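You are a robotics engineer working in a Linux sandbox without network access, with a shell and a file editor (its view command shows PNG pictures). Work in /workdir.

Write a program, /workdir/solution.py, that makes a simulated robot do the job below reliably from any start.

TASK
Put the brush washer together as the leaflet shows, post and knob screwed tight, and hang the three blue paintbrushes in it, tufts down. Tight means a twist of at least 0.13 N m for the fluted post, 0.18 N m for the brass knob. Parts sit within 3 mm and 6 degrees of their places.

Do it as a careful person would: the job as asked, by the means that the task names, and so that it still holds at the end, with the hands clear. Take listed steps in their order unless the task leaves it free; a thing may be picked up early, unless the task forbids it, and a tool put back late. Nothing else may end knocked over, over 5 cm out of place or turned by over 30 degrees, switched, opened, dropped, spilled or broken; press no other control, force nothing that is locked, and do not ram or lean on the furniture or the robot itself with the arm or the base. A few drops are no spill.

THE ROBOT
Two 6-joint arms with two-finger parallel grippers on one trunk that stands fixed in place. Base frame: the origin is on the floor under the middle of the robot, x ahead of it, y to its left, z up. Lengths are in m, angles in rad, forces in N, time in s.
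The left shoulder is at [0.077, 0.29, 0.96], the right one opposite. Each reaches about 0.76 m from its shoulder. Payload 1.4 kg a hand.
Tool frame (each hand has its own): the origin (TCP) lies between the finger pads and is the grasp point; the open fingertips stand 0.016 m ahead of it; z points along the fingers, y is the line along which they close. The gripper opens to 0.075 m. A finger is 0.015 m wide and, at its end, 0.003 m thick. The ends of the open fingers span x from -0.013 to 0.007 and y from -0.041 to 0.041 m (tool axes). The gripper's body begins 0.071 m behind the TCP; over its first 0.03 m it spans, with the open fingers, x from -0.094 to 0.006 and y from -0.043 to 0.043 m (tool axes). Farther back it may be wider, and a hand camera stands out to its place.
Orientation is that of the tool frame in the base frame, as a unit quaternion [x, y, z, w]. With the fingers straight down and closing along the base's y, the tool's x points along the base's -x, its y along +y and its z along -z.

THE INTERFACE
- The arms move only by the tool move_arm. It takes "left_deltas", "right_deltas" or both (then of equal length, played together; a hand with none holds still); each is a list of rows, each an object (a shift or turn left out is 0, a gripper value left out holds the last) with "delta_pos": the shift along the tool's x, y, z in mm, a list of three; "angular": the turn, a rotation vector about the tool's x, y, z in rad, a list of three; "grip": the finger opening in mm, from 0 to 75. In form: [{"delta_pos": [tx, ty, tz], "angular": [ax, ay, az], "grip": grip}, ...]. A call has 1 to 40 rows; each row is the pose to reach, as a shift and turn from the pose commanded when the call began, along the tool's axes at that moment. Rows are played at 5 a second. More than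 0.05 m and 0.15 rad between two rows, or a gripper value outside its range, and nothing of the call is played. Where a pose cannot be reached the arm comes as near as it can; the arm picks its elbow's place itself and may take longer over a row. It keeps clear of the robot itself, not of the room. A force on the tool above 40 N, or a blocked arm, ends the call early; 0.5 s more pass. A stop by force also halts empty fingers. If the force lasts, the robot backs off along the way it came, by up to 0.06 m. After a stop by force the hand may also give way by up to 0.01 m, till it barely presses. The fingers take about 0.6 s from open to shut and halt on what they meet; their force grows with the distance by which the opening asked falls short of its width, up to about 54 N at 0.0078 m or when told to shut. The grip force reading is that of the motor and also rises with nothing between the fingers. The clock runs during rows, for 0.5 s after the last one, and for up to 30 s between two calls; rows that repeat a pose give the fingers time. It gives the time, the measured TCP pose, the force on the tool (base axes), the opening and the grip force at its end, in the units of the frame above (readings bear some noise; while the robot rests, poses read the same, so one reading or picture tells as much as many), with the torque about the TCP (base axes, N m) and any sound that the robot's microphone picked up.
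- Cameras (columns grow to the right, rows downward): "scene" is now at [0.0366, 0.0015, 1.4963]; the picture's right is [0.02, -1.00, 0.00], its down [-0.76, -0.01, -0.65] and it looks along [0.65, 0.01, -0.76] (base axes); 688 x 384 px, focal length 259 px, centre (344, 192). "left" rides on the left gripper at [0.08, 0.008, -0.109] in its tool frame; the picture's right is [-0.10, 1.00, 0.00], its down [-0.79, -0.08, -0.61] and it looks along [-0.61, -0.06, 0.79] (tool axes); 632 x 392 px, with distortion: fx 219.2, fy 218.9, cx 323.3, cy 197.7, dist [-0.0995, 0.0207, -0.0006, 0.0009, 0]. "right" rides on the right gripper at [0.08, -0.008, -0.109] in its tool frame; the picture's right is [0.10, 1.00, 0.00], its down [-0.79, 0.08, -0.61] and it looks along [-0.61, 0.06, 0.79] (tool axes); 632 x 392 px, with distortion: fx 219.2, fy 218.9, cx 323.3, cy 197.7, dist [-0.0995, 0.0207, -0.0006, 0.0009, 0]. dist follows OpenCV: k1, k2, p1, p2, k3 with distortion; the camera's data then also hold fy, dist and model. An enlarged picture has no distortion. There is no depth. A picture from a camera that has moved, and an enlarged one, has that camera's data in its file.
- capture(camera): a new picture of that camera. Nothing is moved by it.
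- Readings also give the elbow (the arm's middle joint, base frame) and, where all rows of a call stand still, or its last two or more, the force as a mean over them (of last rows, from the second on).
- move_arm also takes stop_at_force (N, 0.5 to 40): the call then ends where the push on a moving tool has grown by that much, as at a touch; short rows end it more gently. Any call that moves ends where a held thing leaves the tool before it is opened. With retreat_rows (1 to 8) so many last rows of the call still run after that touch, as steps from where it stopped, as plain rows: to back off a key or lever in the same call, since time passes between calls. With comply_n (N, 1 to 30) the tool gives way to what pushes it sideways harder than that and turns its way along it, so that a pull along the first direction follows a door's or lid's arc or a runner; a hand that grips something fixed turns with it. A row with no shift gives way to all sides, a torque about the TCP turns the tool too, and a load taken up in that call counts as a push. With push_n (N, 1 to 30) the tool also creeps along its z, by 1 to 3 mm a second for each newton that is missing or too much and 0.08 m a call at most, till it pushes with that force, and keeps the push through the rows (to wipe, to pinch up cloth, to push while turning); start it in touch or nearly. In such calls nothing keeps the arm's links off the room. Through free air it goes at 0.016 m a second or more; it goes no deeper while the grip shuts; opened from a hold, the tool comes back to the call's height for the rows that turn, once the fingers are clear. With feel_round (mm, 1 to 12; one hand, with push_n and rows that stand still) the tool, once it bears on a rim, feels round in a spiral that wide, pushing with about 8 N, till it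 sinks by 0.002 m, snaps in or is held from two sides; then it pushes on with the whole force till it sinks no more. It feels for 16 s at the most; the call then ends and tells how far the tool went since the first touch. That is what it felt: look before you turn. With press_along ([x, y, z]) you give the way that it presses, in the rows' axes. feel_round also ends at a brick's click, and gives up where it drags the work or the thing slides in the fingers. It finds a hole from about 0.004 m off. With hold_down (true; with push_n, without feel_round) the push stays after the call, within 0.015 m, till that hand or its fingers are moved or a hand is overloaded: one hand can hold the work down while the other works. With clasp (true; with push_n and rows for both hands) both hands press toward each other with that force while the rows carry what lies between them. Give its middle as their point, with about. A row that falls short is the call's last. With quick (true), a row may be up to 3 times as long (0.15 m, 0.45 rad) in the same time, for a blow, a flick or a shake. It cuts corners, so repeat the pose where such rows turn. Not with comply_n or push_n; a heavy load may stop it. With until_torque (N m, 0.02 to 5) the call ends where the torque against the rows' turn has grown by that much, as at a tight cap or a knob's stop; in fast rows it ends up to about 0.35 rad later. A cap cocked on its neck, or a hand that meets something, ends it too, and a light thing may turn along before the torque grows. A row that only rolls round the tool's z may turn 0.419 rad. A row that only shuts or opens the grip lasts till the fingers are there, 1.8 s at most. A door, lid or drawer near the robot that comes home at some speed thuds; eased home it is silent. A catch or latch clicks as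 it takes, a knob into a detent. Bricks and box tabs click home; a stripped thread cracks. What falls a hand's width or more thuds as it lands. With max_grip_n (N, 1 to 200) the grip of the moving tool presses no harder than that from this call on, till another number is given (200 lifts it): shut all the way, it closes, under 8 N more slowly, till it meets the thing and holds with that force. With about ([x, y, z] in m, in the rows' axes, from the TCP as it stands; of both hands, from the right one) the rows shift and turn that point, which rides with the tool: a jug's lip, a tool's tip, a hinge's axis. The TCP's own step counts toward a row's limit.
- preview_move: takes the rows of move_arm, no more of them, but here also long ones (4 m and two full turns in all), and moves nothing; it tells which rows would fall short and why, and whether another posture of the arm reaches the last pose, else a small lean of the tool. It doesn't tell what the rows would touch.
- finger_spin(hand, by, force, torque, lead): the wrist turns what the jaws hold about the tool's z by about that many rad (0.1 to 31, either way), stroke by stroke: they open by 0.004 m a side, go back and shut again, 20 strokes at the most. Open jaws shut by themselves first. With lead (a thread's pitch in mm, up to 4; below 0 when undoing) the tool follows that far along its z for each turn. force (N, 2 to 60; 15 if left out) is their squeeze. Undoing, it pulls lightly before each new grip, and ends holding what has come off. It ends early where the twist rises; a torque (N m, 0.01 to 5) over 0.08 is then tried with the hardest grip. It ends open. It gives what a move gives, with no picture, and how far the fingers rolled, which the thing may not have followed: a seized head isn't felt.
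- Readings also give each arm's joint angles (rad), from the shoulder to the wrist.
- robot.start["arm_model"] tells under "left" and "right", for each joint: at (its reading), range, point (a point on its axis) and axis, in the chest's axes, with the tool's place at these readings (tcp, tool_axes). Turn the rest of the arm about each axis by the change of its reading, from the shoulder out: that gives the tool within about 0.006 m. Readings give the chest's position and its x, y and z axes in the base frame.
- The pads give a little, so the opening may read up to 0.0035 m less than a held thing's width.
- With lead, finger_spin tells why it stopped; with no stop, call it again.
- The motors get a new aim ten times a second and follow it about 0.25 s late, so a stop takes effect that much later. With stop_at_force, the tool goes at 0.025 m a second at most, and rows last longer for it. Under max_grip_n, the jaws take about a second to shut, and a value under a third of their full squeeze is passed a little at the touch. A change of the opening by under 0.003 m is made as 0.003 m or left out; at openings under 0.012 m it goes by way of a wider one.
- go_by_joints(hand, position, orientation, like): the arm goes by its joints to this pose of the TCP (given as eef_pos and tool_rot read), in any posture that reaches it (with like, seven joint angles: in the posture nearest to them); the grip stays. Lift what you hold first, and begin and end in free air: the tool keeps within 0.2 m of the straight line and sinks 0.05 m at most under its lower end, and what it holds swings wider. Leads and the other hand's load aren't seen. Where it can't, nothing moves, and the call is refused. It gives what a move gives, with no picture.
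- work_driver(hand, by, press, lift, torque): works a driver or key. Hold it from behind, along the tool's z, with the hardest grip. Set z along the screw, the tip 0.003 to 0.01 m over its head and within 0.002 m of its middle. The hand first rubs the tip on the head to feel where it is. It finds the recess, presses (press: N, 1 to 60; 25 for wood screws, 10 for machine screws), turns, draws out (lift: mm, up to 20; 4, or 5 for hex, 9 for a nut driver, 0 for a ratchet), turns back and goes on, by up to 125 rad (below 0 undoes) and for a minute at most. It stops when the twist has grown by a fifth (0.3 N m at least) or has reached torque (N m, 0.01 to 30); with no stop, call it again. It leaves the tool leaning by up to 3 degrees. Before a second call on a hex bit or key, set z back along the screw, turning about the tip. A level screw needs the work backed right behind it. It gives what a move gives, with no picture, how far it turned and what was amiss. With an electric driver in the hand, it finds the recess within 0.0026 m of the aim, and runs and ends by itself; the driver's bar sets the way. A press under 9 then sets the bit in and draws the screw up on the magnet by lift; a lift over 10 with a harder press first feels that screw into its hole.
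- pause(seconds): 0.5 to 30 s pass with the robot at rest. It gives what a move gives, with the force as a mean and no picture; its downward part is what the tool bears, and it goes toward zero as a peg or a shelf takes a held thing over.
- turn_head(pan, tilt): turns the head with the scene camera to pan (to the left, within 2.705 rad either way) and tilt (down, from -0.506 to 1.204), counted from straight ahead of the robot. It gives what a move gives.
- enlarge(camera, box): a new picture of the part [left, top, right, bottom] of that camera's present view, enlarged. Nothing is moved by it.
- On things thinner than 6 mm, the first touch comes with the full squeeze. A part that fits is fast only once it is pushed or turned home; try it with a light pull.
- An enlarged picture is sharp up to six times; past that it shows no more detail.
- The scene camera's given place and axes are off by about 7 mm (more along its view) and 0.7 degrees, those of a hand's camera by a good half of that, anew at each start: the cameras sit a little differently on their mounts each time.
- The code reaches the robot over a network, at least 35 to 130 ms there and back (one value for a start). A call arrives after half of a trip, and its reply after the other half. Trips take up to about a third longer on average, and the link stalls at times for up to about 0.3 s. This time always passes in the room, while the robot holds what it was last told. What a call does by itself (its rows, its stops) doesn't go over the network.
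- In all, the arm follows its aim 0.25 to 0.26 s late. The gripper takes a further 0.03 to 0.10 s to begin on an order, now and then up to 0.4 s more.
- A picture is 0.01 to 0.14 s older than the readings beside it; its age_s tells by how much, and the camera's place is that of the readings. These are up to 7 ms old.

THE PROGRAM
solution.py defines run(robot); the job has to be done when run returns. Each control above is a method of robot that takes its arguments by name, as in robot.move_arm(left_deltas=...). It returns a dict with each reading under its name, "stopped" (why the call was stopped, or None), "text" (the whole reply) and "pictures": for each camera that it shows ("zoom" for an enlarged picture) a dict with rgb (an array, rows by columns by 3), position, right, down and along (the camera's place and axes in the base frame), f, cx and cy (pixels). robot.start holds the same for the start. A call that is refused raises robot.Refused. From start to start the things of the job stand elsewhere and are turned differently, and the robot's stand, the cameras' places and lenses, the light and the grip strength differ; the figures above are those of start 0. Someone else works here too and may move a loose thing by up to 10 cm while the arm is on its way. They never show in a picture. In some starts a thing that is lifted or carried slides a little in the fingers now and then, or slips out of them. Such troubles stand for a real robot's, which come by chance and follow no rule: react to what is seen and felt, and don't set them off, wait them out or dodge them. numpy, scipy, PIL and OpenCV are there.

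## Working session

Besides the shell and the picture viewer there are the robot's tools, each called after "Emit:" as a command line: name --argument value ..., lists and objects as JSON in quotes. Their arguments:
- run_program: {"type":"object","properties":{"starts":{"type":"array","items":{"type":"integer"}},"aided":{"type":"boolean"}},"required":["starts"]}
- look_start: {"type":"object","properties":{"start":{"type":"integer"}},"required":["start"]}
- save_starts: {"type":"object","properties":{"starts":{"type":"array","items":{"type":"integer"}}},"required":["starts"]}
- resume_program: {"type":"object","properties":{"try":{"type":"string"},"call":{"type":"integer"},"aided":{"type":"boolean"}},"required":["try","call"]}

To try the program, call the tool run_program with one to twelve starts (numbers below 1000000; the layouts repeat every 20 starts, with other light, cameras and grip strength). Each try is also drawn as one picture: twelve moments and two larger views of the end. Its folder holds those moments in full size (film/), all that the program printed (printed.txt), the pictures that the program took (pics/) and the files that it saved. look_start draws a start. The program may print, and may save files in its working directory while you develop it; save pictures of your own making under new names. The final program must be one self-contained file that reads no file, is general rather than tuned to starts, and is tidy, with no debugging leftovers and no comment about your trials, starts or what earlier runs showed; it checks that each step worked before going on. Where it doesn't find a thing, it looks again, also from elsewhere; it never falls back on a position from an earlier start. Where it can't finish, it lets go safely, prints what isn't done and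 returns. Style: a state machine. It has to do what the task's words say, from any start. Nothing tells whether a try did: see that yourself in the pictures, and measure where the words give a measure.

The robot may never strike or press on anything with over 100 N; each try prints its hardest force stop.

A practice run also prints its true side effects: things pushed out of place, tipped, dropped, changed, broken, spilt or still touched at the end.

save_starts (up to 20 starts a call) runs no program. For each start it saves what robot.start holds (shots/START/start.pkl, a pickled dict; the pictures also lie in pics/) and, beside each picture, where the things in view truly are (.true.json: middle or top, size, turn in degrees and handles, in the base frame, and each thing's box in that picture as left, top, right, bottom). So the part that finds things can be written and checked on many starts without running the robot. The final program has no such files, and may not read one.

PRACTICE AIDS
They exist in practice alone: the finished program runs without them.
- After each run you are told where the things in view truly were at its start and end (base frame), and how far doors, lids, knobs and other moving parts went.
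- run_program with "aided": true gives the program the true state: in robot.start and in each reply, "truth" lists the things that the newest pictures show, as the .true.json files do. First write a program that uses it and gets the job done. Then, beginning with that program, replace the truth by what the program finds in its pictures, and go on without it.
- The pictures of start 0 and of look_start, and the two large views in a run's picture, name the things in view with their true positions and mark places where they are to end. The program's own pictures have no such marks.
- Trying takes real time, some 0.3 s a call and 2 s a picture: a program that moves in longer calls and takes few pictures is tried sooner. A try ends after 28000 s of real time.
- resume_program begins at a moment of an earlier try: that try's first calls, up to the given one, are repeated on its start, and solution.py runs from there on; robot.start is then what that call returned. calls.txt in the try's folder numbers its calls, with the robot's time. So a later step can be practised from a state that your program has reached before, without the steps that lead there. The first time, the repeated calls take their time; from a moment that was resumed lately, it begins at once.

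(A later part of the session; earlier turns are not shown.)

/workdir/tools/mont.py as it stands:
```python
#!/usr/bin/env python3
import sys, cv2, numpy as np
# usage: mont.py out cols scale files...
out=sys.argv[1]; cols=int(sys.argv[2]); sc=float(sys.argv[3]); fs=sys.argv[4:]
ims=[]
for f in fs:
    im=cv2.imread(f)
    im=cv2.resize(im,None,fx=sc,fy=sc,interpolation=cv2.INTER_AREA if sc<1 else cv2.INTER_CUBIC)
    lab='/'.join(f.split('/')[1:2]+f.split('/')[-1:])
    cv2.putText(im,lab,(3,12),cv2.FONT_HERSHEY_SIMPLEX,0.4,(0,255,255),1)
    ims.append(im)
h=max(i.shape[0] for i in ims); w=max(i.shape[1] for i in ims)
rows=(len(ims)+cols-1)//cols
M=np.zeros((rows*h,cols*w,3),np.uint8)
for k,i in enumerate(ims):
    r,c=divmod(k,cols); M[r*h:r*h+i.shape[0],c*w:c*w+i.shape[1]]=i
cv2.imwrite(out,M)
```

```bash
cd /workdir; ls runs/003_start7 runs/003_start7/pics | tr '\n' ' '; cut -c1-175 runs/003_start7/printed.txt | head -82
```

```text
runs/003_start7: calls.txt film film.png log.pkl pics printed.txt solution.py  runs/003_start7/pics: 000_left.json 000_left.png 000_right.json 000_right.png 000_scene.json 000_scene.png 005_scene.json 005_scene.png 006_zoom.json 006_zoom.png 007_zoom.json 007_zoom.png 008_zoom.json 008_zoom.png 009_zoom.json 009_zoom.png 010_zoom.json 010_zoom.png 011_zoom.json 011_zoom.png 013_left.json 013_left.png 015_left.json 015_left.png 018_left.json 018_left.png 020_left.json 020_left.png 022_left.json 022_left.png 025_left.json 025_left.png 027_left.json 027_left.png 029_left.json 029_left.png 032_left.json 032_left.png 034_left.json 034_left.png 036_left.json 036_left.png 039_left.json 039_left.png 041_left.json 041_left.png 043_left.json 043_left.png 046_left.json 046_left.png 048_left.json 048_left.png 049_zoom.json 049_zoom.png 051_left.json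 051_left.png 052_zoom.json 052_zoom.png 054_left.json 054_left.png 055_zoom.json 055_zoom.png 058_left.json 058_left.png 059_zoom.json 059_zoom.png 061_left.json 061_left.png 062_zoom.json 062_zoom.png 064_left.json 064_left.png 065_zoom.json 065_zoom.png 125_right.json 125_right.png 126_zoom.json 126_zoom.png 127_zoom.json 127_zoom.png 128_zoom.json 128_zoom.png 131_right.json 131_right.png 132_zoom.json 132_zoom.png 133_zoom.json 133_zoom.png /workdir/runs/003_start7 ['.link', 'solution.py', 'printed.txt', 'pics'] True
 right t 3.2 p [ 0.2514 -0.3969  0.9996] err mm [ 1.4  3.1 -0.4] deg [-0.3  0.  -0.2] F [-2.   1.5 -1.2] M [-0.04  0.02 -0.01] open 0.0749 0.1 None []
time: 3.2
left_eef_pos: [0.3074, 0.2453, 0.9973]
left_tool_rot: [-0.001, 1.0, -0.001, -0.005]
left_contact_force: [-0.2, 0.0, -0.4]
left_moment: [-0.03, 0.05, 0.02]
left_opening: 0.0749
left_grip_force: 0.0
left_joint angles: [0.182, 0.101, 0.0, 1.653, 1.396, 1.566, 0.185]
left_elbow: [0.106, 0.2909, 1.2229]
right_eef_pos: [0.2514, -0.3969, 0.9996]
right_tool_rot: [0.002, 1.0, -0.003, 0.0]
right_contact_force: [-2.0, 1.5, -1.2]
right_moment: [-0.04, 0.02, -0.01]
right_opening: 0.0749
right_grip_force: 0.1
right_joint angles: [-0.387, -0.066, 0.0, 1.813, 1.393, 1.574, -0.384]
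right_elbow: [0.0619, -0.301, 1.223]
right joints allow a turn about the tool's z of: [2.618, -1.745]
chest position: [0.0, 0.0, 0.9598]
chest axes: [[1.0, 0.0, 0.0], [0.0, 1.0, 0.0], [0.0, 0.0, 1.0]]
head pan, tilt: [0.155, 1.147] 1.176887035369873
 left t 5.7 p [0.218  0.5176 0.9977] err mm [-2.  -2.4 -2.3] deg [ 0.1  0.1 -0.2] F [-0.9 -1.1 -0.4] M [ 0.03 -0.02  0.05] open 0.0749 0.1 None []
[]
{'stopped': None, 'text': 'taken', 'taken': '', 'truth': [{'name': 'washer sieve', 'centre': [0.253, 0.295, 0.753], 'size': [0.094, 0.094, 0.023], 'yaw': -56.0, 'tilt': 0, 'fo
 left t 9.7 p [0.3005 0.3011 0.9511] err mm [0.5 1.1 1.1] deg [-0.2 -0.2  0.1] F [ 0.3 -0.2  0.2] M [ 0.01  0.   -0.07] open 0.0749 0.2 None []
 left t 11.5 p [0.3499 0.1981 0.9223] err mm [-0.1 -1.9  2.3] deg [-0.5  0.2  0.2] F [-0.4  0.3  0.5] M [-0.05  0.02 -0.03] open 0.0749 0.0 None []
 left t 13.3 p [0.3976 0.1007 0.9027] err mm [-2.4  0.7  2.7] deg [-0.7  0.   0.1] F [-1.5  0.9 -0.6] M [-0.02  0.   -0.03] open 0.0749 0.0 None []
 left t 15.7 p [0.4008 0.1    0.9009] err mm [0.8 0.  0.9] deg [-0.1 -0.1  0.6] F [ 0.9  0.5 -0.3] M [ 0.02  0.01 -0.02] open 0.0749 0.1 None []
 left t 18.1 p [0.4    0.102  0.8986] err mm [ 0.   2.  -1.4] deg [0.1 0.2 0.4] F [-0.1  0.2 -0.9] M [-0.02 -0.01  0.02] open 0.0749 0.1 None []
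 left t 20.6 p [0.4    0.0998 0.9   ] err mm [ 0.  -0.2  0. ] deg [-0.1 -0.1 -0.4] F [-0.2  0.4  0.1] M [ 0.03  0.02 -0.02] open 0.0749 0.1 None []
 left t 23.0 p [0.3993 0.0995 0.8968] err mm [-0.7 -0.5 -3.2] deg [ 0.2  0.5 -0.3] F [0.9 0.5 1. ] M [0.01 0.01 0.02] open 0.0749 0.2 None []
 left t 25.4 p [0.3991 0.0994 0.8971] err mm [-0.9 -0.6 -2.9] deg [ 0.3  0.2 -0.5] F [ 1.1 -0.5 -0.6] M [0.01 0.   0.03] open 0.0749 0.0 None []
 left t 28.0 p [0.4008 0.0994 0.8983] err mm [ 0.8 -0.6 -1.7] deg [-0.2  0.4  0.3] F [-0.6 -0.8  0. ] M [-0.03  0.   -0.01] open 0.0749 0.1 None []
 left t 30.4 p [0.3992 0.1003 0.8979] err mm [-0.8  0.3 -2.1] deg [0.2 0.1 0. ] F [ 0.3  0.5 -0.5] M [ 0.   -0.01 -0.02] open 0.0749 0.0 None []
 left t 32.0 p [0.4507 0.0525 0.9201] err mm [0.7 2.5 0.1] deg [0.4 0.2 0.2] F [-0.1  0.5 -0.3] M [0.02 0.   0.01] open 0.0749 0.1 None []
 left t 33.6 p [0.4995 0.0001 0.9221] err mm [-0.5  0.1  2.1] deg [-0.1 -0.1 -0.1] F [-0.8  0.5 -0.4] M [-0.01  0.02 -0.01] open 0.0749 0.1 None []
 left t 35.8 p [ 0.4208 -0.0488  0.9152] err mm [ 0.8  1.2 -4.8] deg [0.3 0.2 0.2] F [ 1.1 -0.8  0.2] M [ 0.01 -0.01 -0.01] open 0.0749 0.0 None []
 left t 38.2 p [0.2992 0.1006 0.898 ] err mm [-0.8  0.6 -2. ] deg [-0.4  0.2  0.2] F [0.1 0.  0.9] M [-0.02  0.05 -0.04] open 0.0749 0.0 None []
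 left t 42.0 p [0.2986 0.2985 0.9494] err mm [-1.4 -1.5 -0.6] deg [-0.   0.1 -0.3] F [-0.3 -0.1  0.4] M [ 0.02  0.03 -0.02] open 0.0749 0.1 None []
 left t 43.4 p [0.2986 0.2985 0.9494] err mm [-1.4 -1.5 -0.6] deg [-0.   0.1 -0.3] F [ 0.  -0.3  0.3] M [-0.03  0.01  0.  ] open 0.0749 0.0 None []
 left t 45.1 p [0.2985 0.2983 0.9495] err mm [-1.5 -1.7 -0.5] deg [-0.   0.1 -0.1] F [-0.6 -0.1  0.6] M [-0.02  0.    0.01] open 0.0502 0.0 None []
 left t 46.7 p [0.2986 0.2982 0.9496] err mm [-1.4 -1.8 -0.4] deg [-0.   0.1 -0.1] F [ 0.4  0.4 -0.5] M [ 0.03 -0.01  0.01] open 0.03 0.0 None []
 left t 48.4 p [0.2986 0.2981 0.9496] err mm [-1.4 -1.9 -0.4] deg [-0.   0.1 -0.2] F [ 0.5  0.3 -0.5] M [ 0.02 -0.03 -0.01] open 0.0201 0.0 None []
 left t 50.0 p [0.2986 0.298  0.9496] err mm [-1.4 -2.  -0.4] deg [-0.   0.1 -0.2] F [ 0.   0.2 -0.3] M [0.03 0.   0.  ] open 0.0099 0.0 None []
 left t 51.7 p [0.2986 0.2983 0.9496] err mm [-1.4 -1.7 -0.4] deg [-0.   0.1 -0.1] F [-0.9  0.  -1. ] M [ 0.03  0.   -0.02] open 0.0 44.0 None []
 left t 53.1 p [0.2987 0.2983 0.9497] err mm [-1.3 -1.7 -0.3] deg [-0.   0.1 -0.1] F [-0.1  0.2  0.7] M [-0.01  0.01  0.02] open 0.0746 0.1 None []
 left t 53.9 p [0.3002 0.2985 0.9503] err mm [-0.8 -1.5  0.3] deg [-0.  -0.1 -0.1] F [-0.7 -0.8  0.6] M [ 0.    0.   -0.03] open 0.0746 0.0 None []
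 left t 54.6 p [0.3002 0.2987 0.95  ] err mm [-1.8 -1.3  0. ] deg [ 0.1  0.  -0. ] F [-0.3 -0.6  0. ] M [-0.01  0.   -0.01] open 0.0746 0.1 None []
 left t 55.4 p [0.3019 0.2989 0.9506] err mm [-1.1 -1.1  0.6] deg [ 0.1  0.  -0. ] F [-1.1 -0.1  0.2] M [ 0.01 -0.02  0.02] open 0.0746 0.0 None []
 left t 56.1 p [0.3027 0.2998 0.9502] err mm [-1.3 -0.2  0.2] deg [0.1 0.1 0.1] F [-0.6 -0.7  0.3] M [-0.03 -0.02 -0.01] open 0.0746 0.0 None []
 left t 56.9 p [0.3033 0.2999 0.9499] err mm [-1.7 -0.1 -0.1] deg [0.1 0.2 0.1] F [-0.2  0.5  0.7] M [0.01 0.02 0.04] open 0.0746 0.0 None []
 left t 57.6 p [0.3039 0.3    0.9498] err mm [-2.1  0.  -0.2] deg [0.1 0.2 0.1] F [-1.   0.3 -0.5] M [-0.04  0.02  0.05] open 0.0746 0.1 None []
 left t 58.4 p [0.3038 0.2997 0.9498] err mm [-1.2 -0.3 -0.2] deg [0.1 0.2 0.1] F [-0.2  0.  -0.7] M [ 0.02  0.02 -0.01] open 0.0746 0.0 None []
 left t 59.1 p [0.3038 0.2996 0.9498] err mm [-0.2 -0.4 -0.2] deg [ 0.1  0.2 -0. ] F [0.3 0.2 0. ] M [ 0.01  0.01 -0.01] open 0.0746 0.0 None []
 left t 59.9 p [0.303  0.3    0.9487] err mm [ 0.   0.  -1.3] deg [0.1 0.3 0.1] F [0.  0.8 0.5] M [0.01 0.04 0.  ] open 0.0746 0.0 None []
 left t 60.6 p [0.3018 0.2996 0.9485] err mm [-0.2 -0.4 -1.5] deg [ 0.1  0.3 -0. ] F [ 1.3 -0.3  0.1] M [0.   0.03 0.  ] open 0.0746 0.0 None []
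 left t 61.4 p [0.3007 0.3003 0.9487] err mm [-0.3  0.3 -1.3] deg [0.1 0.3 0.1] F [ 1.  -0.7  0. ] M [0.01 0.01 0.02] open 0.0746 0.1 None []
 left t 62.1 p [0.3007 0.2998 0.9486] err mm [ 0.7 -0.2 -1.4] deg [ 0.1  0.3 -0. ] F [-0.4  0.6 -0.3] M [ 0.01 -0.02  0.05] open 0.0746 0.1 None []
 left t 62.9 p [0.2991 0.2994 0.9486] err mm [ 0.1 -0.6 -1.4] deg [ 0.1  0.3 -0. ] F [ 0.9 -0.2  0.1] M [0.   0.02 0.  ] open 0.0746 0.0 None []
 left t 63.6 p [0.299  0.2998 0.9491] err mm [ 1.  -0.2 -0.9] deg [0.1 0.1 0.1] F [ 0.4 -0.7  0.3] M [-0.03  0.03  0.01] open 0.0746 0.1 None []
 left t 64.4 p [0.2989 0.2997 0.9489] err mm [-0.1 -0.3 -1.1] deg [0.1 0.2 0.1] F [0.3 0.  0.2] M [ 0.04  0.   -0.02] open 0.0746 0.2 None []
 left t 65.2 p [0.2988 0.2999 0.9489] err mm [-1.2 -0.1 -1.1] deg [0.1 0.2 0.1] F [ 0.7 -0.3  0.2] M [-0.01 -0.02  0.  ] open 0.0746 0.1 None []
 left t 65.9 p [0.2989 0.3007 0.949 ] err mm [-1.1 -0.3 -1. ] deg [0.1 0.2 0.1] F [-0.9 -0.3  0. ] M [-0.03  0.03  0.  ] open 0.0746 0.0 None []
 left t 66.7 p [0.2989 0.3021 0.949 ] err mm [-1.1  0.1 -1. ] deg [0.1 0.2 0.1] F [-0.9 -0.5 -0.7] M [ 0.01 -0.01  0.  ] open 0.0746 0.0 None []
 left t 67.4 p [0.2993 0.3038 0.9489] err mm [-0.7  0.8 -1.1] deg [0.1 0.2 0.1] F [-0.2  0.1  0.2] M [ 0.01 -0.01  0.03] open 0.0746 0.0 None []
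 left t 68.2 p [0.2993 0.3037 0.9489] err mm [-0.7 -0.3 -1.1] deg [0.1 0.2 0.1] F [-0.2  0.2  1.1] M [ 0.04 -0.04 -0.01] open 0.0746 0.0 None []
 left t 68.9 p [0.2988 0.3049 0.9488] err mm [-1.2 -0.1 -1.2] deg [0.1 0.2 0.1] F [ 0.4 -0.5 -0.5] M [ 0.01 -0.04  0.01] open 0.0746 0.0 None []
 left t 69.7 p [0.2989 0.3049 0.9488] err mm [-1.1 -1.1 -1.2] deg [0.1 0.2 0.1] F [-0.3  0.  -0.5] M [ 0.01  0.01 -0.01] open 0.0746 0.2 None []
 left t 70.4 p [0.2989 0.3047 0.9489] err mm [-1.1 -0.3 -1.1] deg [ 0.1  0.2 -0. ] F [-0.2 -0.2 -0.9] M [-0.01  0.01  0.  ] open 0.0746 0.0 None []
 left t 71.2 p [0.299 0.304 0.949] err mm [-1.  0. -1.] deg [ 0.1  0.2 -0. ] F [ 0.1 -0.3  0.2] M [ 0.03 -0.02  0.  ] open 0.0746 0.0 None []
 left t 72.0 p [0.299  0.3037 0.949 ] err mm [-1.   0.7 -1. ] deg [ 0.1  0.2 -0.1] F [ 0.3  0.8 -0.5] M [0.01 0.01 0.01] open 0.0746 0.1 None []
 left t 72.7 p [0.299  0.3035 0.9491] err mm [-1.   1.5 -0.9] deg [ 0.1  0.2 -0. ] F [-0.9 -0.1 -0.4] M [-0.02  0.    0.01] open 0.0746 0.0 None []
 left t 73.5 p [0.2998 0.3021 0.9503] err mm [-0.2  1.1  0.3] deg [ 0.1  0.1 -0. ] F [-0.1  0.8  0.2] M [ 0.   -0.01  0.  ] open 0.0746 0.1 None []
 left t 74.2 p [0.2999 0.3014 0.9501] err mm [-0.1  1.4  0.1] deg [ 0.1  0.1 -0. ] F [-0.3 -0.2  0.1] M [-0.06  0.    0.02] open 0.0746 0.2 None []
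 left t 75.0 p [0.3001 0.2991 0.9499] err mm [ 0.1  0.1 -0.1] deg [-0.   0.1 -0. ] F [0.9 0.9 0.6] M [-0.04  0.02 -0.01] open 0.0746 0.1 None []
 left t 75.7 p [0.3    0.2979 0.95  ] err mm [ 0.  -0.1  0. ] deg [-0.   0.1 -0. ] F [-0.2 -0.4  0.2] M [0.   0.03 0.01] open 0.0746 0.1 None []
 left t 76.5 p [0.3005 0.2983 0.9498] err mm [ 0.5 -0.7 -0.2] deg [-0.   0.   0.1] F [-0.1 -0.2 -0.3] M [0.03 0.01 0.01] open 0.0746 0.0 None []
 left t 77.2 p [0.3004 0.2991 0.9497] err mm [ 0.4 -0.9 -0.3] deg [0.1 0.1 0.1] F [0.6 0.  0.2] M [ 0.03 -0.02 -0.03] open 0.0746 0.1 None []
 left t 78.0 p [0.3003 0.2993 0.9498] err mm [ 0.3 -0.7 -1.2] deg [0.1 0.1 0.1] F [ 0.2  0.7 -0.3] M [ 0.   -0.01  0.02] open 0.0746 0.0 None []
 left t 78.7 p [0.2999 0.299  0.9499] err mm [-0.1 -1.  -2.1] deg [0.1 0.2 0.1] F [-1.  -0.8 -0.3] M [ 0.03 -0.02  0.01] open 0.0746 0.0 None []
```

```bash
cd /workdir; P=runs/003_start7/pics; python3 tools/mont.py v/a.png 3 0.9 $P/005_scene.png $P/00[6-9]_zoom.png $P/01[01]_zoom.png $P/055_zoom.png $P/065_zoom.png;  python3 tools/mont.py v/b.png 3 1 $P/12[5-8]*.png $P/13[1-3]*.png $P/039_left.png $P/064_left.png
```

```text
(no output)
```

View /workdir/v/a.png

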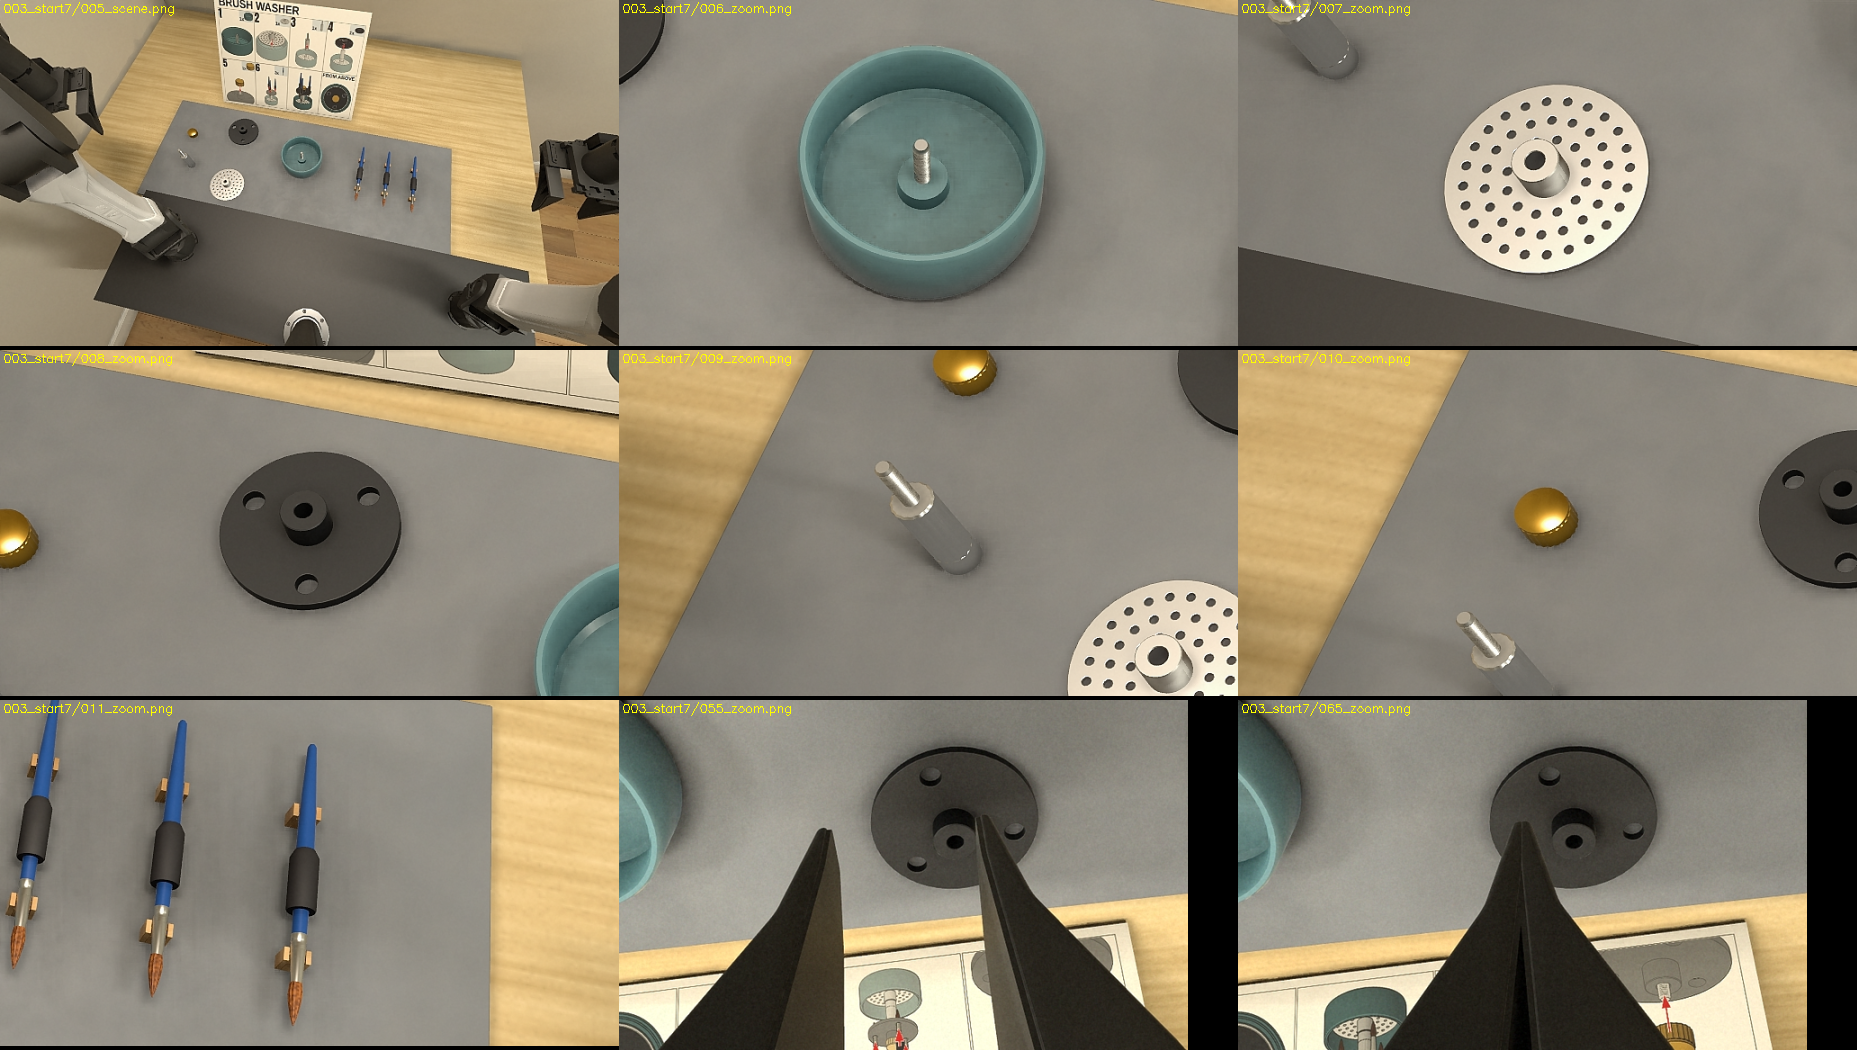

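View /workdir/v/b.png

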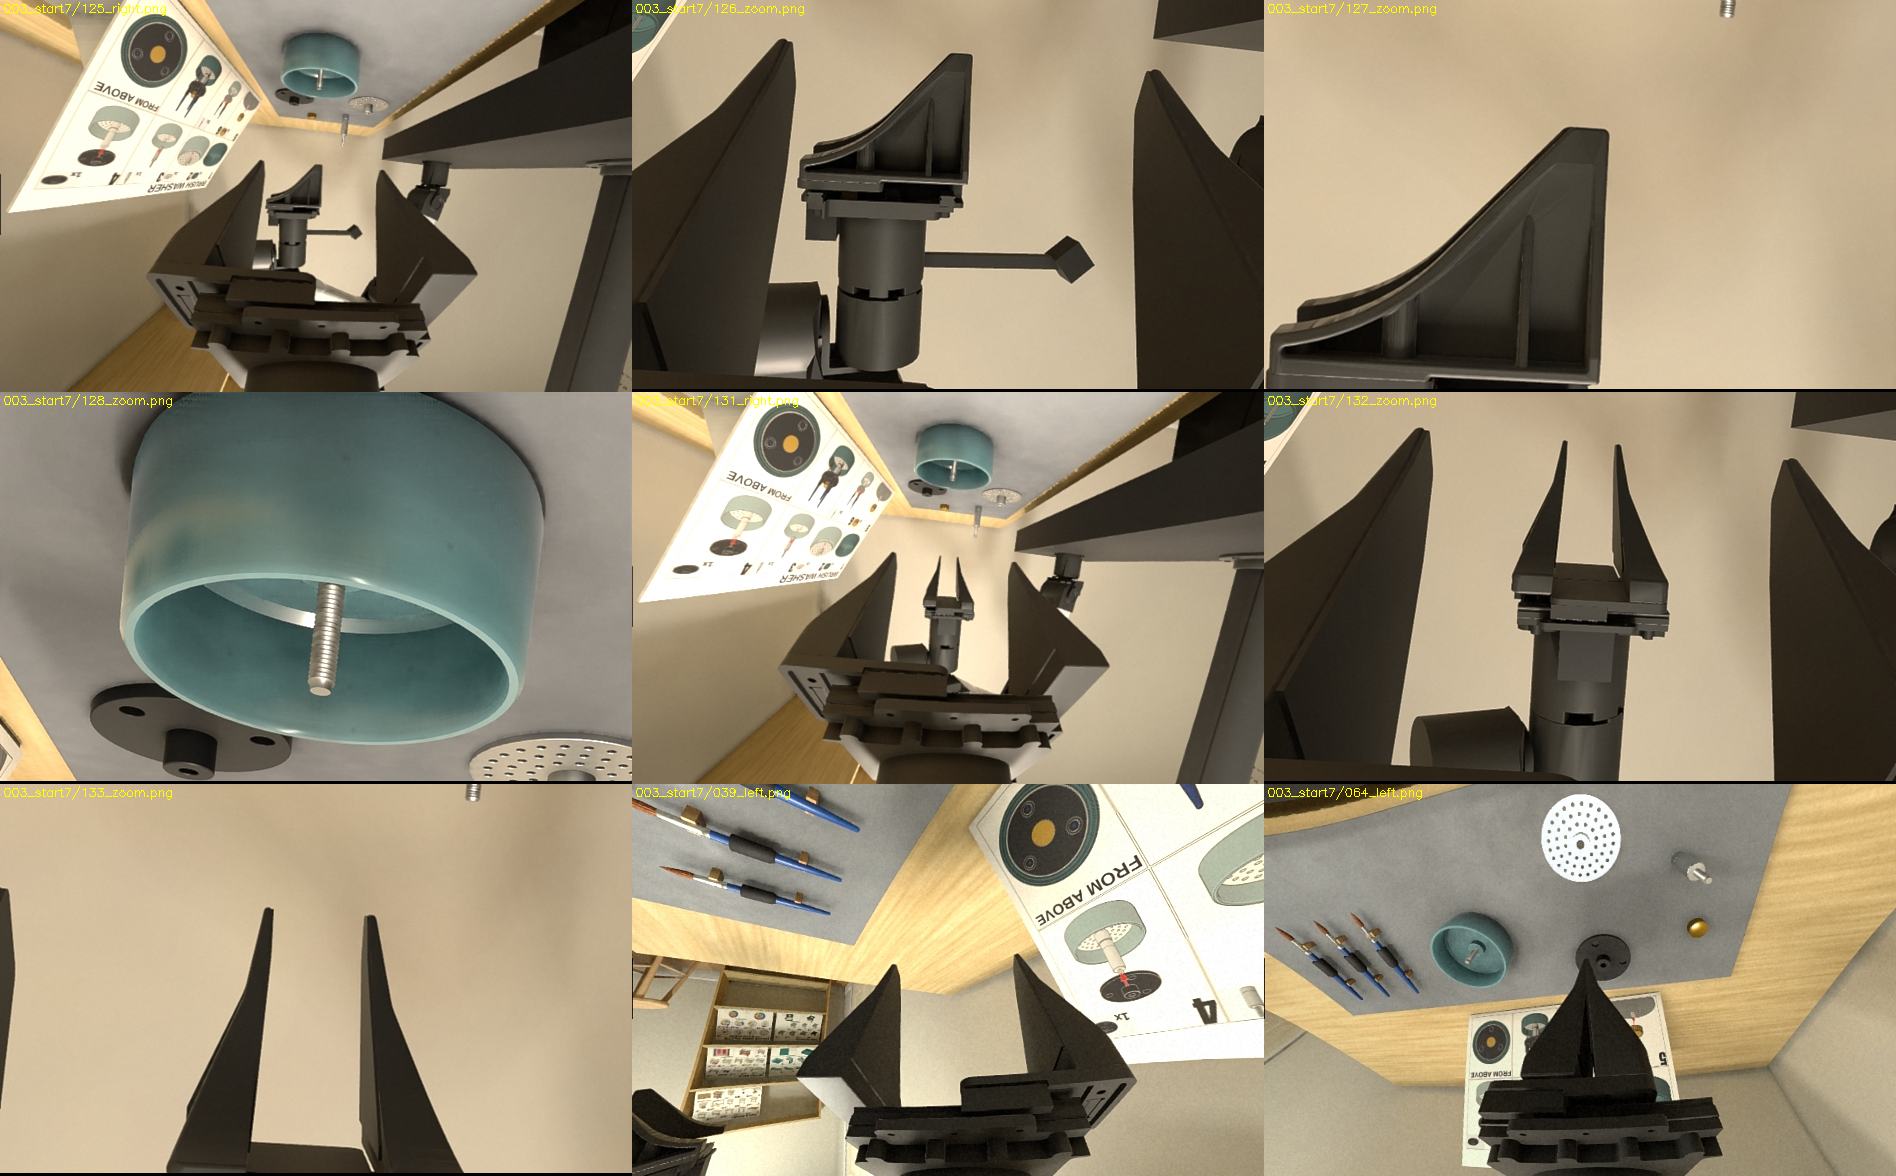

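```bash
cd /workdir; cat > tools/vis0.py <<'EOF'
import numpy as np, cv2, pickle
from scipy.spatial.transform import Rotation as Rot
from scipy.optimize import least_squares
np.set_printoptions(precision=4,suppress=True,linewidth=170)
def rot(v): return Rot.from_rotvec(v).as_matrix()
class View:
    def __init__(s,pic):
        s.pic=pic; s.rgb=np.asarray(pic['rgb']); s.H,s.W=s.rgb.shape[:2]
        s.p=np.array(pic['position'],float); R=np.array([pic['right'],pic['down'],pic['along']]).T
        u,_,vt=np.linalg.svd(R); s.R=u@vt
        s.p0=s.p.copy(); s.R0=s.R.copy()
        s.f=np.array([pic['f'],pic.get('fy',pic['f'])]); s.c=np.array([pic['cx'],pic['cy']])-0.5; s.dist=pic.get('dist')
        s.im=cv2.GaussianBlur(np.log(s.rgb.astype(np.float32)+25),(0,0),0.8)
    def project(s,P,p=None,R=None):
        Q=(P-(s.p if p is None else p))@(s.R if R is None else R); z=np.maximum(Q[...,2],1e-3)
        x=Q[...,0]/z; y=Q[...,1]/z
        if s.dist is not None:
            k1,k2,p1,p2,k3=s.dist; r2=x*x+y*y; g=1+k1*r2+k2*r2*r2
            x,y=x*g+2*p1*x*y+p2*(r2+2*x*x), y*g+p1*(r2+2*y*y)+2*p2*x*y
        return np.stack([x,y],-1)*s.f+s.c
    def ray(s,uv):
        uv=np.atleast_2d(np.array(uv,float)); xy=(uv-s.c)/s.f
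        if s.dist is not None: xy=cv2.undistortPointsIter(xy[:,None],np.eye(3),np.array(s.dist,float),None,None,(3,50,1e-9))[:,0]
        d=np.c_[xy,np.ones(len(xy))]@s.R.T; return d/np.linalg.norm(d,axis=1,keepdims=True)
    def on(s,uv,z):
        d=s.ray(uv); return s.p+d*((z-s.p[2])/d[:,2:])
    def profiles(s,uv,n,reach):
        t=np.c_[-n[:,1],n[:,0]]; k=np.arange(-reach-1,reach+1.01,0.5)
        acc=0
        for a in (-1.5,0,1.5):
            Q=(uv[:,None]+a*t[:,None]+k[None,:,None]*n[:,None]).astype(np.float32)
            acc=acc+cv2.remap(s.im,Q[...,0],Q[...,1],cv2.INTER_LINEAR,borderMode=cv2.BORDER_REPLICATE)/3
        g=np.linalg.norm(acc[:,2:]-acc[:,:-2],axis=2)
        return k[1:-1],g
    def search(s,uv,n,reach):
        k,g=s.profiles(uv,n,reach)
        pk=(g[:,1:-1]>=g[:,2:])&(g[:,1:-1]>g[:,:-2])&(g[:,1:-1]>0.025)
        sc=np.where(pk,np.sqrt(g[:,1:-1])*np.exp(-0.5*(k[1:-1]/reach*1.3)**2),0); j=sc.argmax(1)+1; i=np.arange(len(uv))
        a,b,c=g[i,j-1],g[i,j],g[i,j+1]
        d=k[j]+0.5*np.clip(0.5*(a-c)/np.minimum(a-2*b+c,-1e-9),-1,1)
        return d,(sc.max(1)>0)
def circle(c,r,n=60):
    a=np.linspace(0,2*np.pi,n,endpoint=False); e=np.c_[np.cos(a),np.sin(a),0*a]
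    return np.array(c)+r*e, np.c_[-e[:,1],e[:,0],0*a]
def line(a,b,n=40):
    a=np.array(a,float); b=np.array(b,float); t=(np.arange(n)+.5)/n
    return a+t[:,None]*(b-a), np.tile((b-a)/np.linalg.norm(b-a),(n,1))
def cat(L): return np.vstack([l[0] for l in L]),np.vstack([l[1] for l in L])
def world(T):
    pot=np.array(T['washer pot']); b=pot[:2]-[0.03,0]
    C=[np.r_[b+[sx*0.165,sy*0.43],0.742] for sx,sy in ((1,1),(1,-1),(-1,-1),(-1,1))]
    E=[line(C[i],C[(i+1)%4],(120,50)[i%2]) for i in range(4)]
    E+=[circle([*pot[:2],0.790],0.0545),circle([*T['washer sieve'][:2],0.744],0.047),circle([*T['brush holder disc'][:2],0.745],0.0445)]
    return cat(E)
def normals(v,P,Tn):
    uv=v.project(P); t=v.project(P+1e-4*Tn)-uv; t/=np.linalg.norm(t,axis=1,keepdims=True)+1e-12
    return uv,np.c_[-t[:,1],t[:,0]]
def fit_cam(v,P,Tn,mask=None,coarse=True):
    gx=cv2.Sobel(cv2.GaussianBlur(v.im,(0,0),2),cv2.CV_32F,1,0)/8; gy=cv2.Sobel(cv2.GaussianBlur(v.im,(0,0),2),cv2.CV_32F,0,1)/8
    def ok(uv):
        m=(uv[:,0]>3)&(uv[:,0]<v.W-4)&(uv[:,1]>3)&(uv[:,1]<v.H-4)
        if mask is not None:
            q=np.clip(np.round(uv),0,[v.W-1,v.H-1]).astype(int); m&=~mask[q[:,1],q[:,0]]
        return m
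    cands=[(0,np.zeros(3))]
    if coarse:
        uv,n=normals(v,P,Tn); cands=[]
        g=np.radians(np.arange(-8,8.1,1.0))
        for a in g:
            for b in g:
                for c in g[2:-2]:
                    uv=v.project(P,R=rot([a,b,c])@v.R); m=ok(uv); q=np.round(uv[m]).astype(int)
                    e=np.linalg.norm(gx[q[:,1],q[:,0]]*n[m,:1]+gy[q[:,1],q[:,0]]*n[m,1:],axis=1)
                    cands.append((np.minimum(e,0.06).sum(),np.array([a,b,c])))
        cands.sort(key=lambda c:-c[0]); cands=cands[:6]
    best=None; R0,p0=v.R.copy(),v.p.copy()
    for _,w in cands:
        v.R=rot(w)@R0; v.p=p0.copy()
        for reach in (14,12,9,6,4,3,2,2):
            uv,n=normals(v,P,Tn); m=ok(uv); uv=uv[m]; n=n[m]; d,g=v.search(uv,n,reach)
            Pm=P[m][g]; tg=(uv+d[:,None]*n)[g]; n=n[g]
            f=lambda x: np.r_[((v.project(Pm,v.p+x[:3],rot(x[3:])@v.R)-tg)*n).sum(1),(v.p+x[:3]-p0)/0.03]
            r=least_squares(f,np.zeros(6),loss='cauchy',f_scale=reach/5,x_scale=[.01]*3+[.03]*3); x=r.x
            v.p=v.p+x[:3]; v.R=rot(x[3:])@v.R
        inl=(np.abs(r.fun[:-3])<0.7).sum()
        if best is None or inl>best[0]: best=(inl,m.sum(),v.p,v.R)
    v.p,v.R=best[2:]
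    return best[:2]
def draw(v,P,sc=2,col=(0,0,255),im=None):
    if im is None: im=cv2.resize(v.rgb[...,::-1],None,fx=sc,fy=sc,interpolation=cv2.INTER_CUBIC).copy()
    for u in (v.project(P)+0.5)*sc-0.5:
        if np.abs(u).max()<5000: cv2.circle(im,(int(round(u[0]*4)),int(round(u[1]*4))),3,col,-1,cv2.LINE_AA,2)
    return im
def grid(ims,cols):
    h=max(i.shape[0] for i in ims); w=max(i.shape[1] for i in ims); M=np.zeros((h*((len(ims)+cols-1)//cols),w*cols,3),np.uint8)
    for k,i in enumerate(ims): r,c=divmod(k,cols); M[r*h:r*h+i.shape[0],c*w:c*w+i.shape[1]]=i
    return M
EOF
cat > tools/cal0.py <<'EOF'
import sys,json; sys.path.insert(0,'tools')
from vis0 import *
ims=[]
for s in range(14):
    T={}
    for c in ('scene','left','right'):
        for t in json.load(open(f'shots/{s}/pics/000_{c}.true.json'))['things']: T[t['name']]=t['centre']
    st=pickle.load(open(f'shots/{s}/start.pkl','rb')); P,Tn=world(T)
    for c in ('scene','left','right'):
        v=View(st['pictures'][c]); 
        mask=cv2.dilate(cv2.morphologyEx((v.rgb.max(2)<70).astype(np.uint8),cv2.MORPH_OPEN,np.ones((3,3))),np.ones((3,3)))
        n,lab,stt,_=cv2.connectedComponentsWithStats(mask); mask=(stt[lab,4]>3500)&(lab>0)
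        r=fit_cam(v,P,Tn,mask,c!='scene')
        w=Rot.from_matrix(v.R@v.R0.T).as_rotvec()
        ex=''
        if c!='scene':
            tcp=np.array(st[c+'_eef_pos']); ex=np.round(1000*(v.p+rot(w)@(tcp-v.p0)-tcp),1), st[c+'_joint angles'][0]
        print(s,c.ljust(6),r[0],r[1],'dp',np.round(1000*(v.p-v.p0),1),'dw',np.round(np.degrees(w),2),ex)
        if s<3: ims.append(draw(v,P,1))
cv2.imwrite('v/a.png',grid(ims,3))
EOF
time python3 tools/cal0.py
```

```text
0 scene  372 443 dp [20.2 -1.1  4.8] dw [ 0.28  1.18 -0.29] 
0 left   304 367 dp [-5.2 -3.1 -4. ] dw [-1.29 -3.03  2.12] (array([ 0.7, -2.5,  0.5]), 0.543)
0 right  299 401 dp [9.8 1.6 5.3] dw [ 2.33  1.71 -2.85] (array([6.9, 2.3, 3.3]), -0.627)
1 scene  350 408 dp [21.6 -0.2 -1.2] dw [-0.42  0.58  0.2 ] 
1 left   295 358 dp [ 4.  -8.5 -3. ] dw [ 3.72 -1.13  0.21] (array([ 6.2, -1.2, -1.7]), 0.599)
1 right  342 445 dp [ 1.5 -0.5 -4.1] dw [-0.47 -0.9  -1.33] (array([ 3.3, -3.2, -2.8]), 0.279)
2 scene  431 520 dp [16.3  0.5  9. ] dw [-0.18  0.33  0.47] 
2 left   292 390 dp [-0.9  3.  -4.1] dw [-0.31 -0.88 -0.46] (array([ 0.7,  1.8, -2.8]), -0.49)
2 right  278 389 dp [-4.1  4.9 -2.9] dw [-2.47 -4.75 -0.26] (array([ 4.8, -0.1,  3.9]), 0.246)
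3 scene  419 497 dp [12.1 -1.8 14. ] dw [-0.34  1.23  0.1 ] 
3 left   319 435 dp [  3.3 -12.7  -0.5] dw [ 1.24 -1.06  3.39] (array([ 5.5, -5.6,  0.9]), 0.155)
3 right  264 321 dp [-2.8 11.4 -5. ] dw [ 2.64 -2.32 -5.69] (array([ 2.1,  8.2, -1.4]), -0.473)
4 scene  239 420 dp [-73.5  -2.2 -24.2] dw [ 0.49 -4.45  0.36] 
4 left   279 331 dp [12.8  5.   4.9] dw [ 1.95  3.15 -0.26] (array([6.7, 8.5, 0.4]), 0.545)
4 right  315 400 dp [  6.    0.9 -10.5] dw [ 0.96  0.78 -1.24] (array([  4.7,   1.1, -11.4]), 0.529)
5 scene  259 497 dp [-95.8   6.8 -17.9] dw [ 0.08 -4.86 -0.2 ] 
5 left   301 375 dp [  5.6  -1.9 -10.4] dw [ 0.9  -0.38  0.9 ] (array([ 6.4,  1.1, -9.9]), 0.756)
5 right  227 321 dp [-8.2  2.6  1.2] dw [ 0.01 -0.5  -0.38] (array([-7.2,  2.1,  1.9]), 0.094)
6 scene  212 450 dp [ -5.6  -0.1 -10.7] dw [-0.13 -0.16 -0.92] 
6 left   230 280 dp [-0.7 -4.3  4. ] dw [-0.16  0.77  2.92] (array([-1.8, -0.6,  3. ]), 0.295)
6 right  324 430 dp [-4.2 -2.7 -2.4] dw [-0.4  -1.28 -0.63] (array([-1.7, -4.3, -0.6]), 0.815)
7 scene  269 412 dp [ 1.4 -7.2  3.2] dw [-0.01  0.06  0.63] 
7 left   318 408 dp [ -5.2   1.2 -10.1] dw [-1.43 -3.27 -2.93] (array([ 0.4, -5.7, -5.1]), 0.183)
7 right  324 403 dp [-0.7  1.  -5.4] dw [-0.24 -2.6   0.77] (array([ 4.1,  1.6, -1.7]), 0.806)
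8 scene  297 470 dp [-2.3 -3.4 13.9] dw [ 0.74  0.19 -0.5 ] 
8 left   240 322 dp [  3.1 -11.3   1. ] dw [ 1.27 -1.9   1.54] (array([ 6.8, -6.6,  3.7]), 0.602)
8 right  255 349 dp [-1.5 -0.8 -0.7] dw [-0.53 -1.34 -1.48] (array([ 1.3, -4. ,  1.2]), 0.262)
9 scene  370 428 dp [20.4 -5.6  4.5] dw [-0.1   0.99  0.67] 
9 left   340 411 dp [-3.5 -7.3  2.5] dw [-1.35 -3.09 -0.7 ] (array([  2.2, -10.8,   7.1]), 0.443)
9 right  234 290 dp [  1.2   9.2 -12.9] dw [ 1.38 -1.45 -5.72] (array([  4.2,   3.5, -10.8]), -0.415)
10 scene  435 520 dp [17.6  5.8  2.3] dw [-0.21  1.16  0.27] 
10 left   328 426 dp [4.2 7.  3. ] dw [ 0.45  1.04 -2.56] (array([1.7, 4.3, 1.5]), 0.543)
10 right  316 407 dp [2.9 2.  0.9] dw [ 1.66 -0.28 -1.65] (array([3.6, 2.8, 1.4]), -0.627)
11 scene  265 462 dp [-11.3   8.7  -9.5] dw [-0.95 -2.24 -0.42] 
11 left   280 374 dp [ 0.9 -7.1  2.7] dw [0.59 0.33 0.36] (array([ 0.3, -5.4,  2.2]), 0.168)
11 right  355 449 dp [-10.9  -3.    1.1] dw [ 3.35 -1.08  1.59] (array([-9.1,  5.6,  3.2]), 0.77)
12 scene  358 440 dp [13.6 -1.2  9.8] dw [ 0.42  1.16 -0.24] 
12 left   336 455 dp [ 2.5  6.1 -1.5] dw [ 1.14  0.69 -4.19] (array([ 0.5,  2.4, -2.6]), 0.459)
12 right  375 485 dp [-1.2 -0.4  0.9] dw [-3.16 -0.36  0.68] (array([-0.6, -5.5,  1.1]), 0.782)
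13 scene  422 499 dp [9.9 1.2 7.5] dw [ 0.45  0.3  -0.45] 
13 left   249 311 dp [13.3 -8.7 10.5] dw [1.48 4.91 1.05] (array([ 3.7, -4.4,  4. ]), -0.382)
13 right  369 480 dp [-4.6 -2.   2.2] dw [ 0.41  0.15 -0.46] (array([-4.8, -1.8,  2.1]), 0.283)
real	0m27.475s
user	0m26.888s
sys	0m0.269s
```

View /workdir/v/a.png

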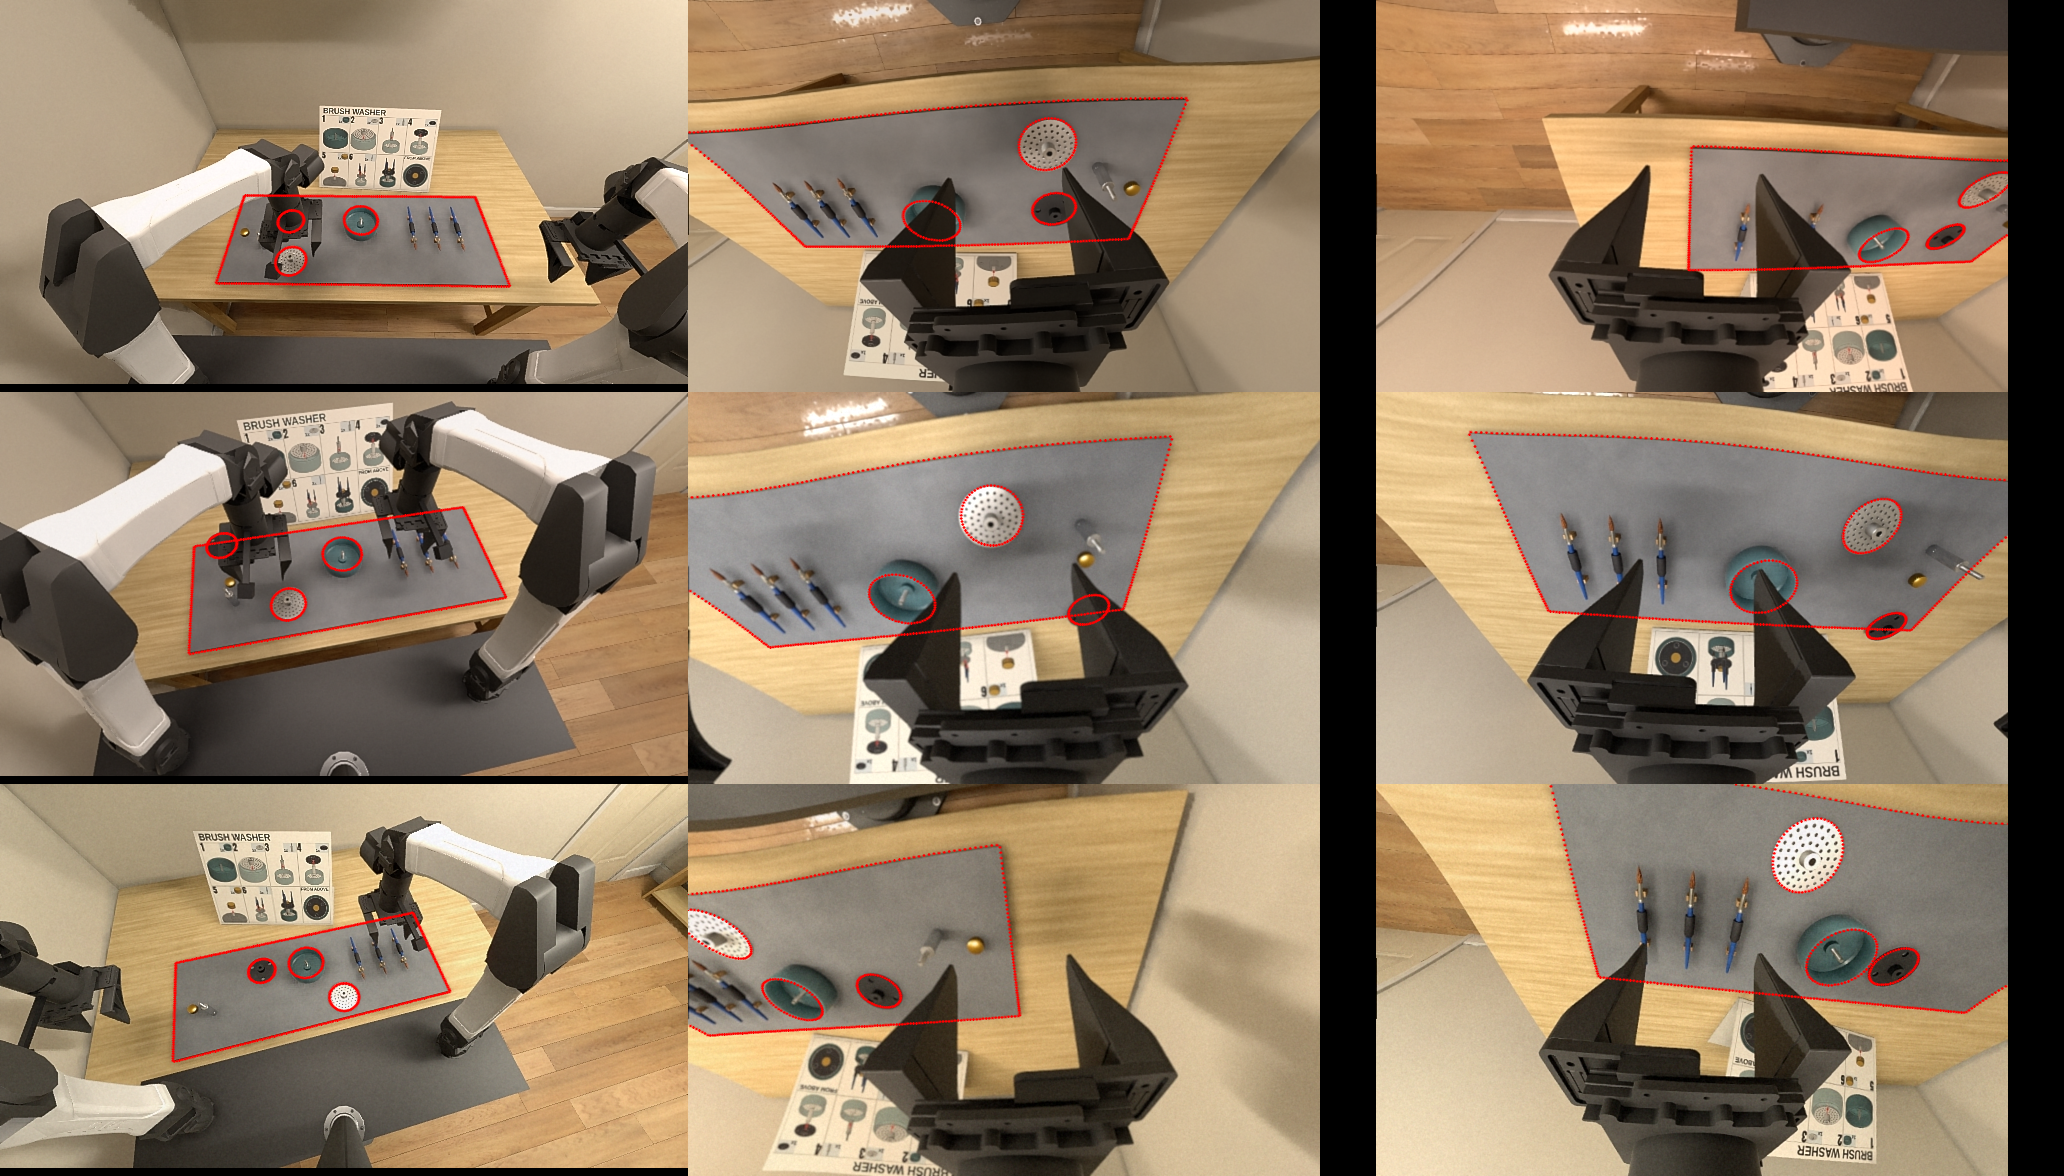

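```bash
cd /workdir; cat > tools/cal1.py <<'EOF'
import sys,json; sys.path.insert(0,'tools')
from vis0 import *
ims=[]
LOG=pickle.load(open(sys.argv[1]+'/log.pkl','rb'))
T={t['name']:t['centre'] for t in LOG[0]['reply']['truth']}; P,Tn=world(T)
for d in LOG:
    if d['tag'] not in('cal','fing75'): continue
    v=View(d['pic']); c=d['cam']
    mask=cv2.dilate(cv2.morphologyEx((v.rgb.max(2)<70).astype(np.uint8),cv2.MORPH_OPEN,np.ones((3,3))),np.ones((3,3)))
    n,lab,stt,_=cv2.connectedComponentsWithStats(mask); mask=(stt[lab,4]>3500)&(lab>0)
    r=fit_cam(v,P,Tn,mask)
    w=Rot.from_matrix(v.R@v.R0.T).as_rotvec(); tcp=d[c]['p']
    print(c.ljust(6),r[0],r[1],'dw',np.round(np.degrees(w),2),'tool',np.round(np.degrees(d[c]['R'].T@w),2),'dtcp',np.round(1000*(v.p+rot(w)@(tcp-v.p0)-tcp),1),np.round(d[c]['q'],2))
    ims.append(draw(v,P,1))
cv2.imwrite('v/a.png',cv2.resize(grid(ims,4),None,fx=0.75,fy=0.75,interpolation=cv2.INTER_AREA))
EOF
time python3 tools/cal1.py runs/003_start7
```

```text
Traceback (most recent call last):
  File "/workdir/tools/cal1.py", line 5, in <module>
    T={t['name']:t['centre'] for t in LOG[0]['reply']['truth']}; P,Tn=world(T)
                                                                      ~~~~~^^^
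  File "/workdir/tools/vis0.py", line 50, in world
    pot=np.array(T['washer pot']); b=pot[:2]-[0.03,0]
                 ~^^^^^^^^^^^^^^
KeyError: 'washer pot'

real	0m0.709s
user	0m0.760s
sys	0m0.093s
```

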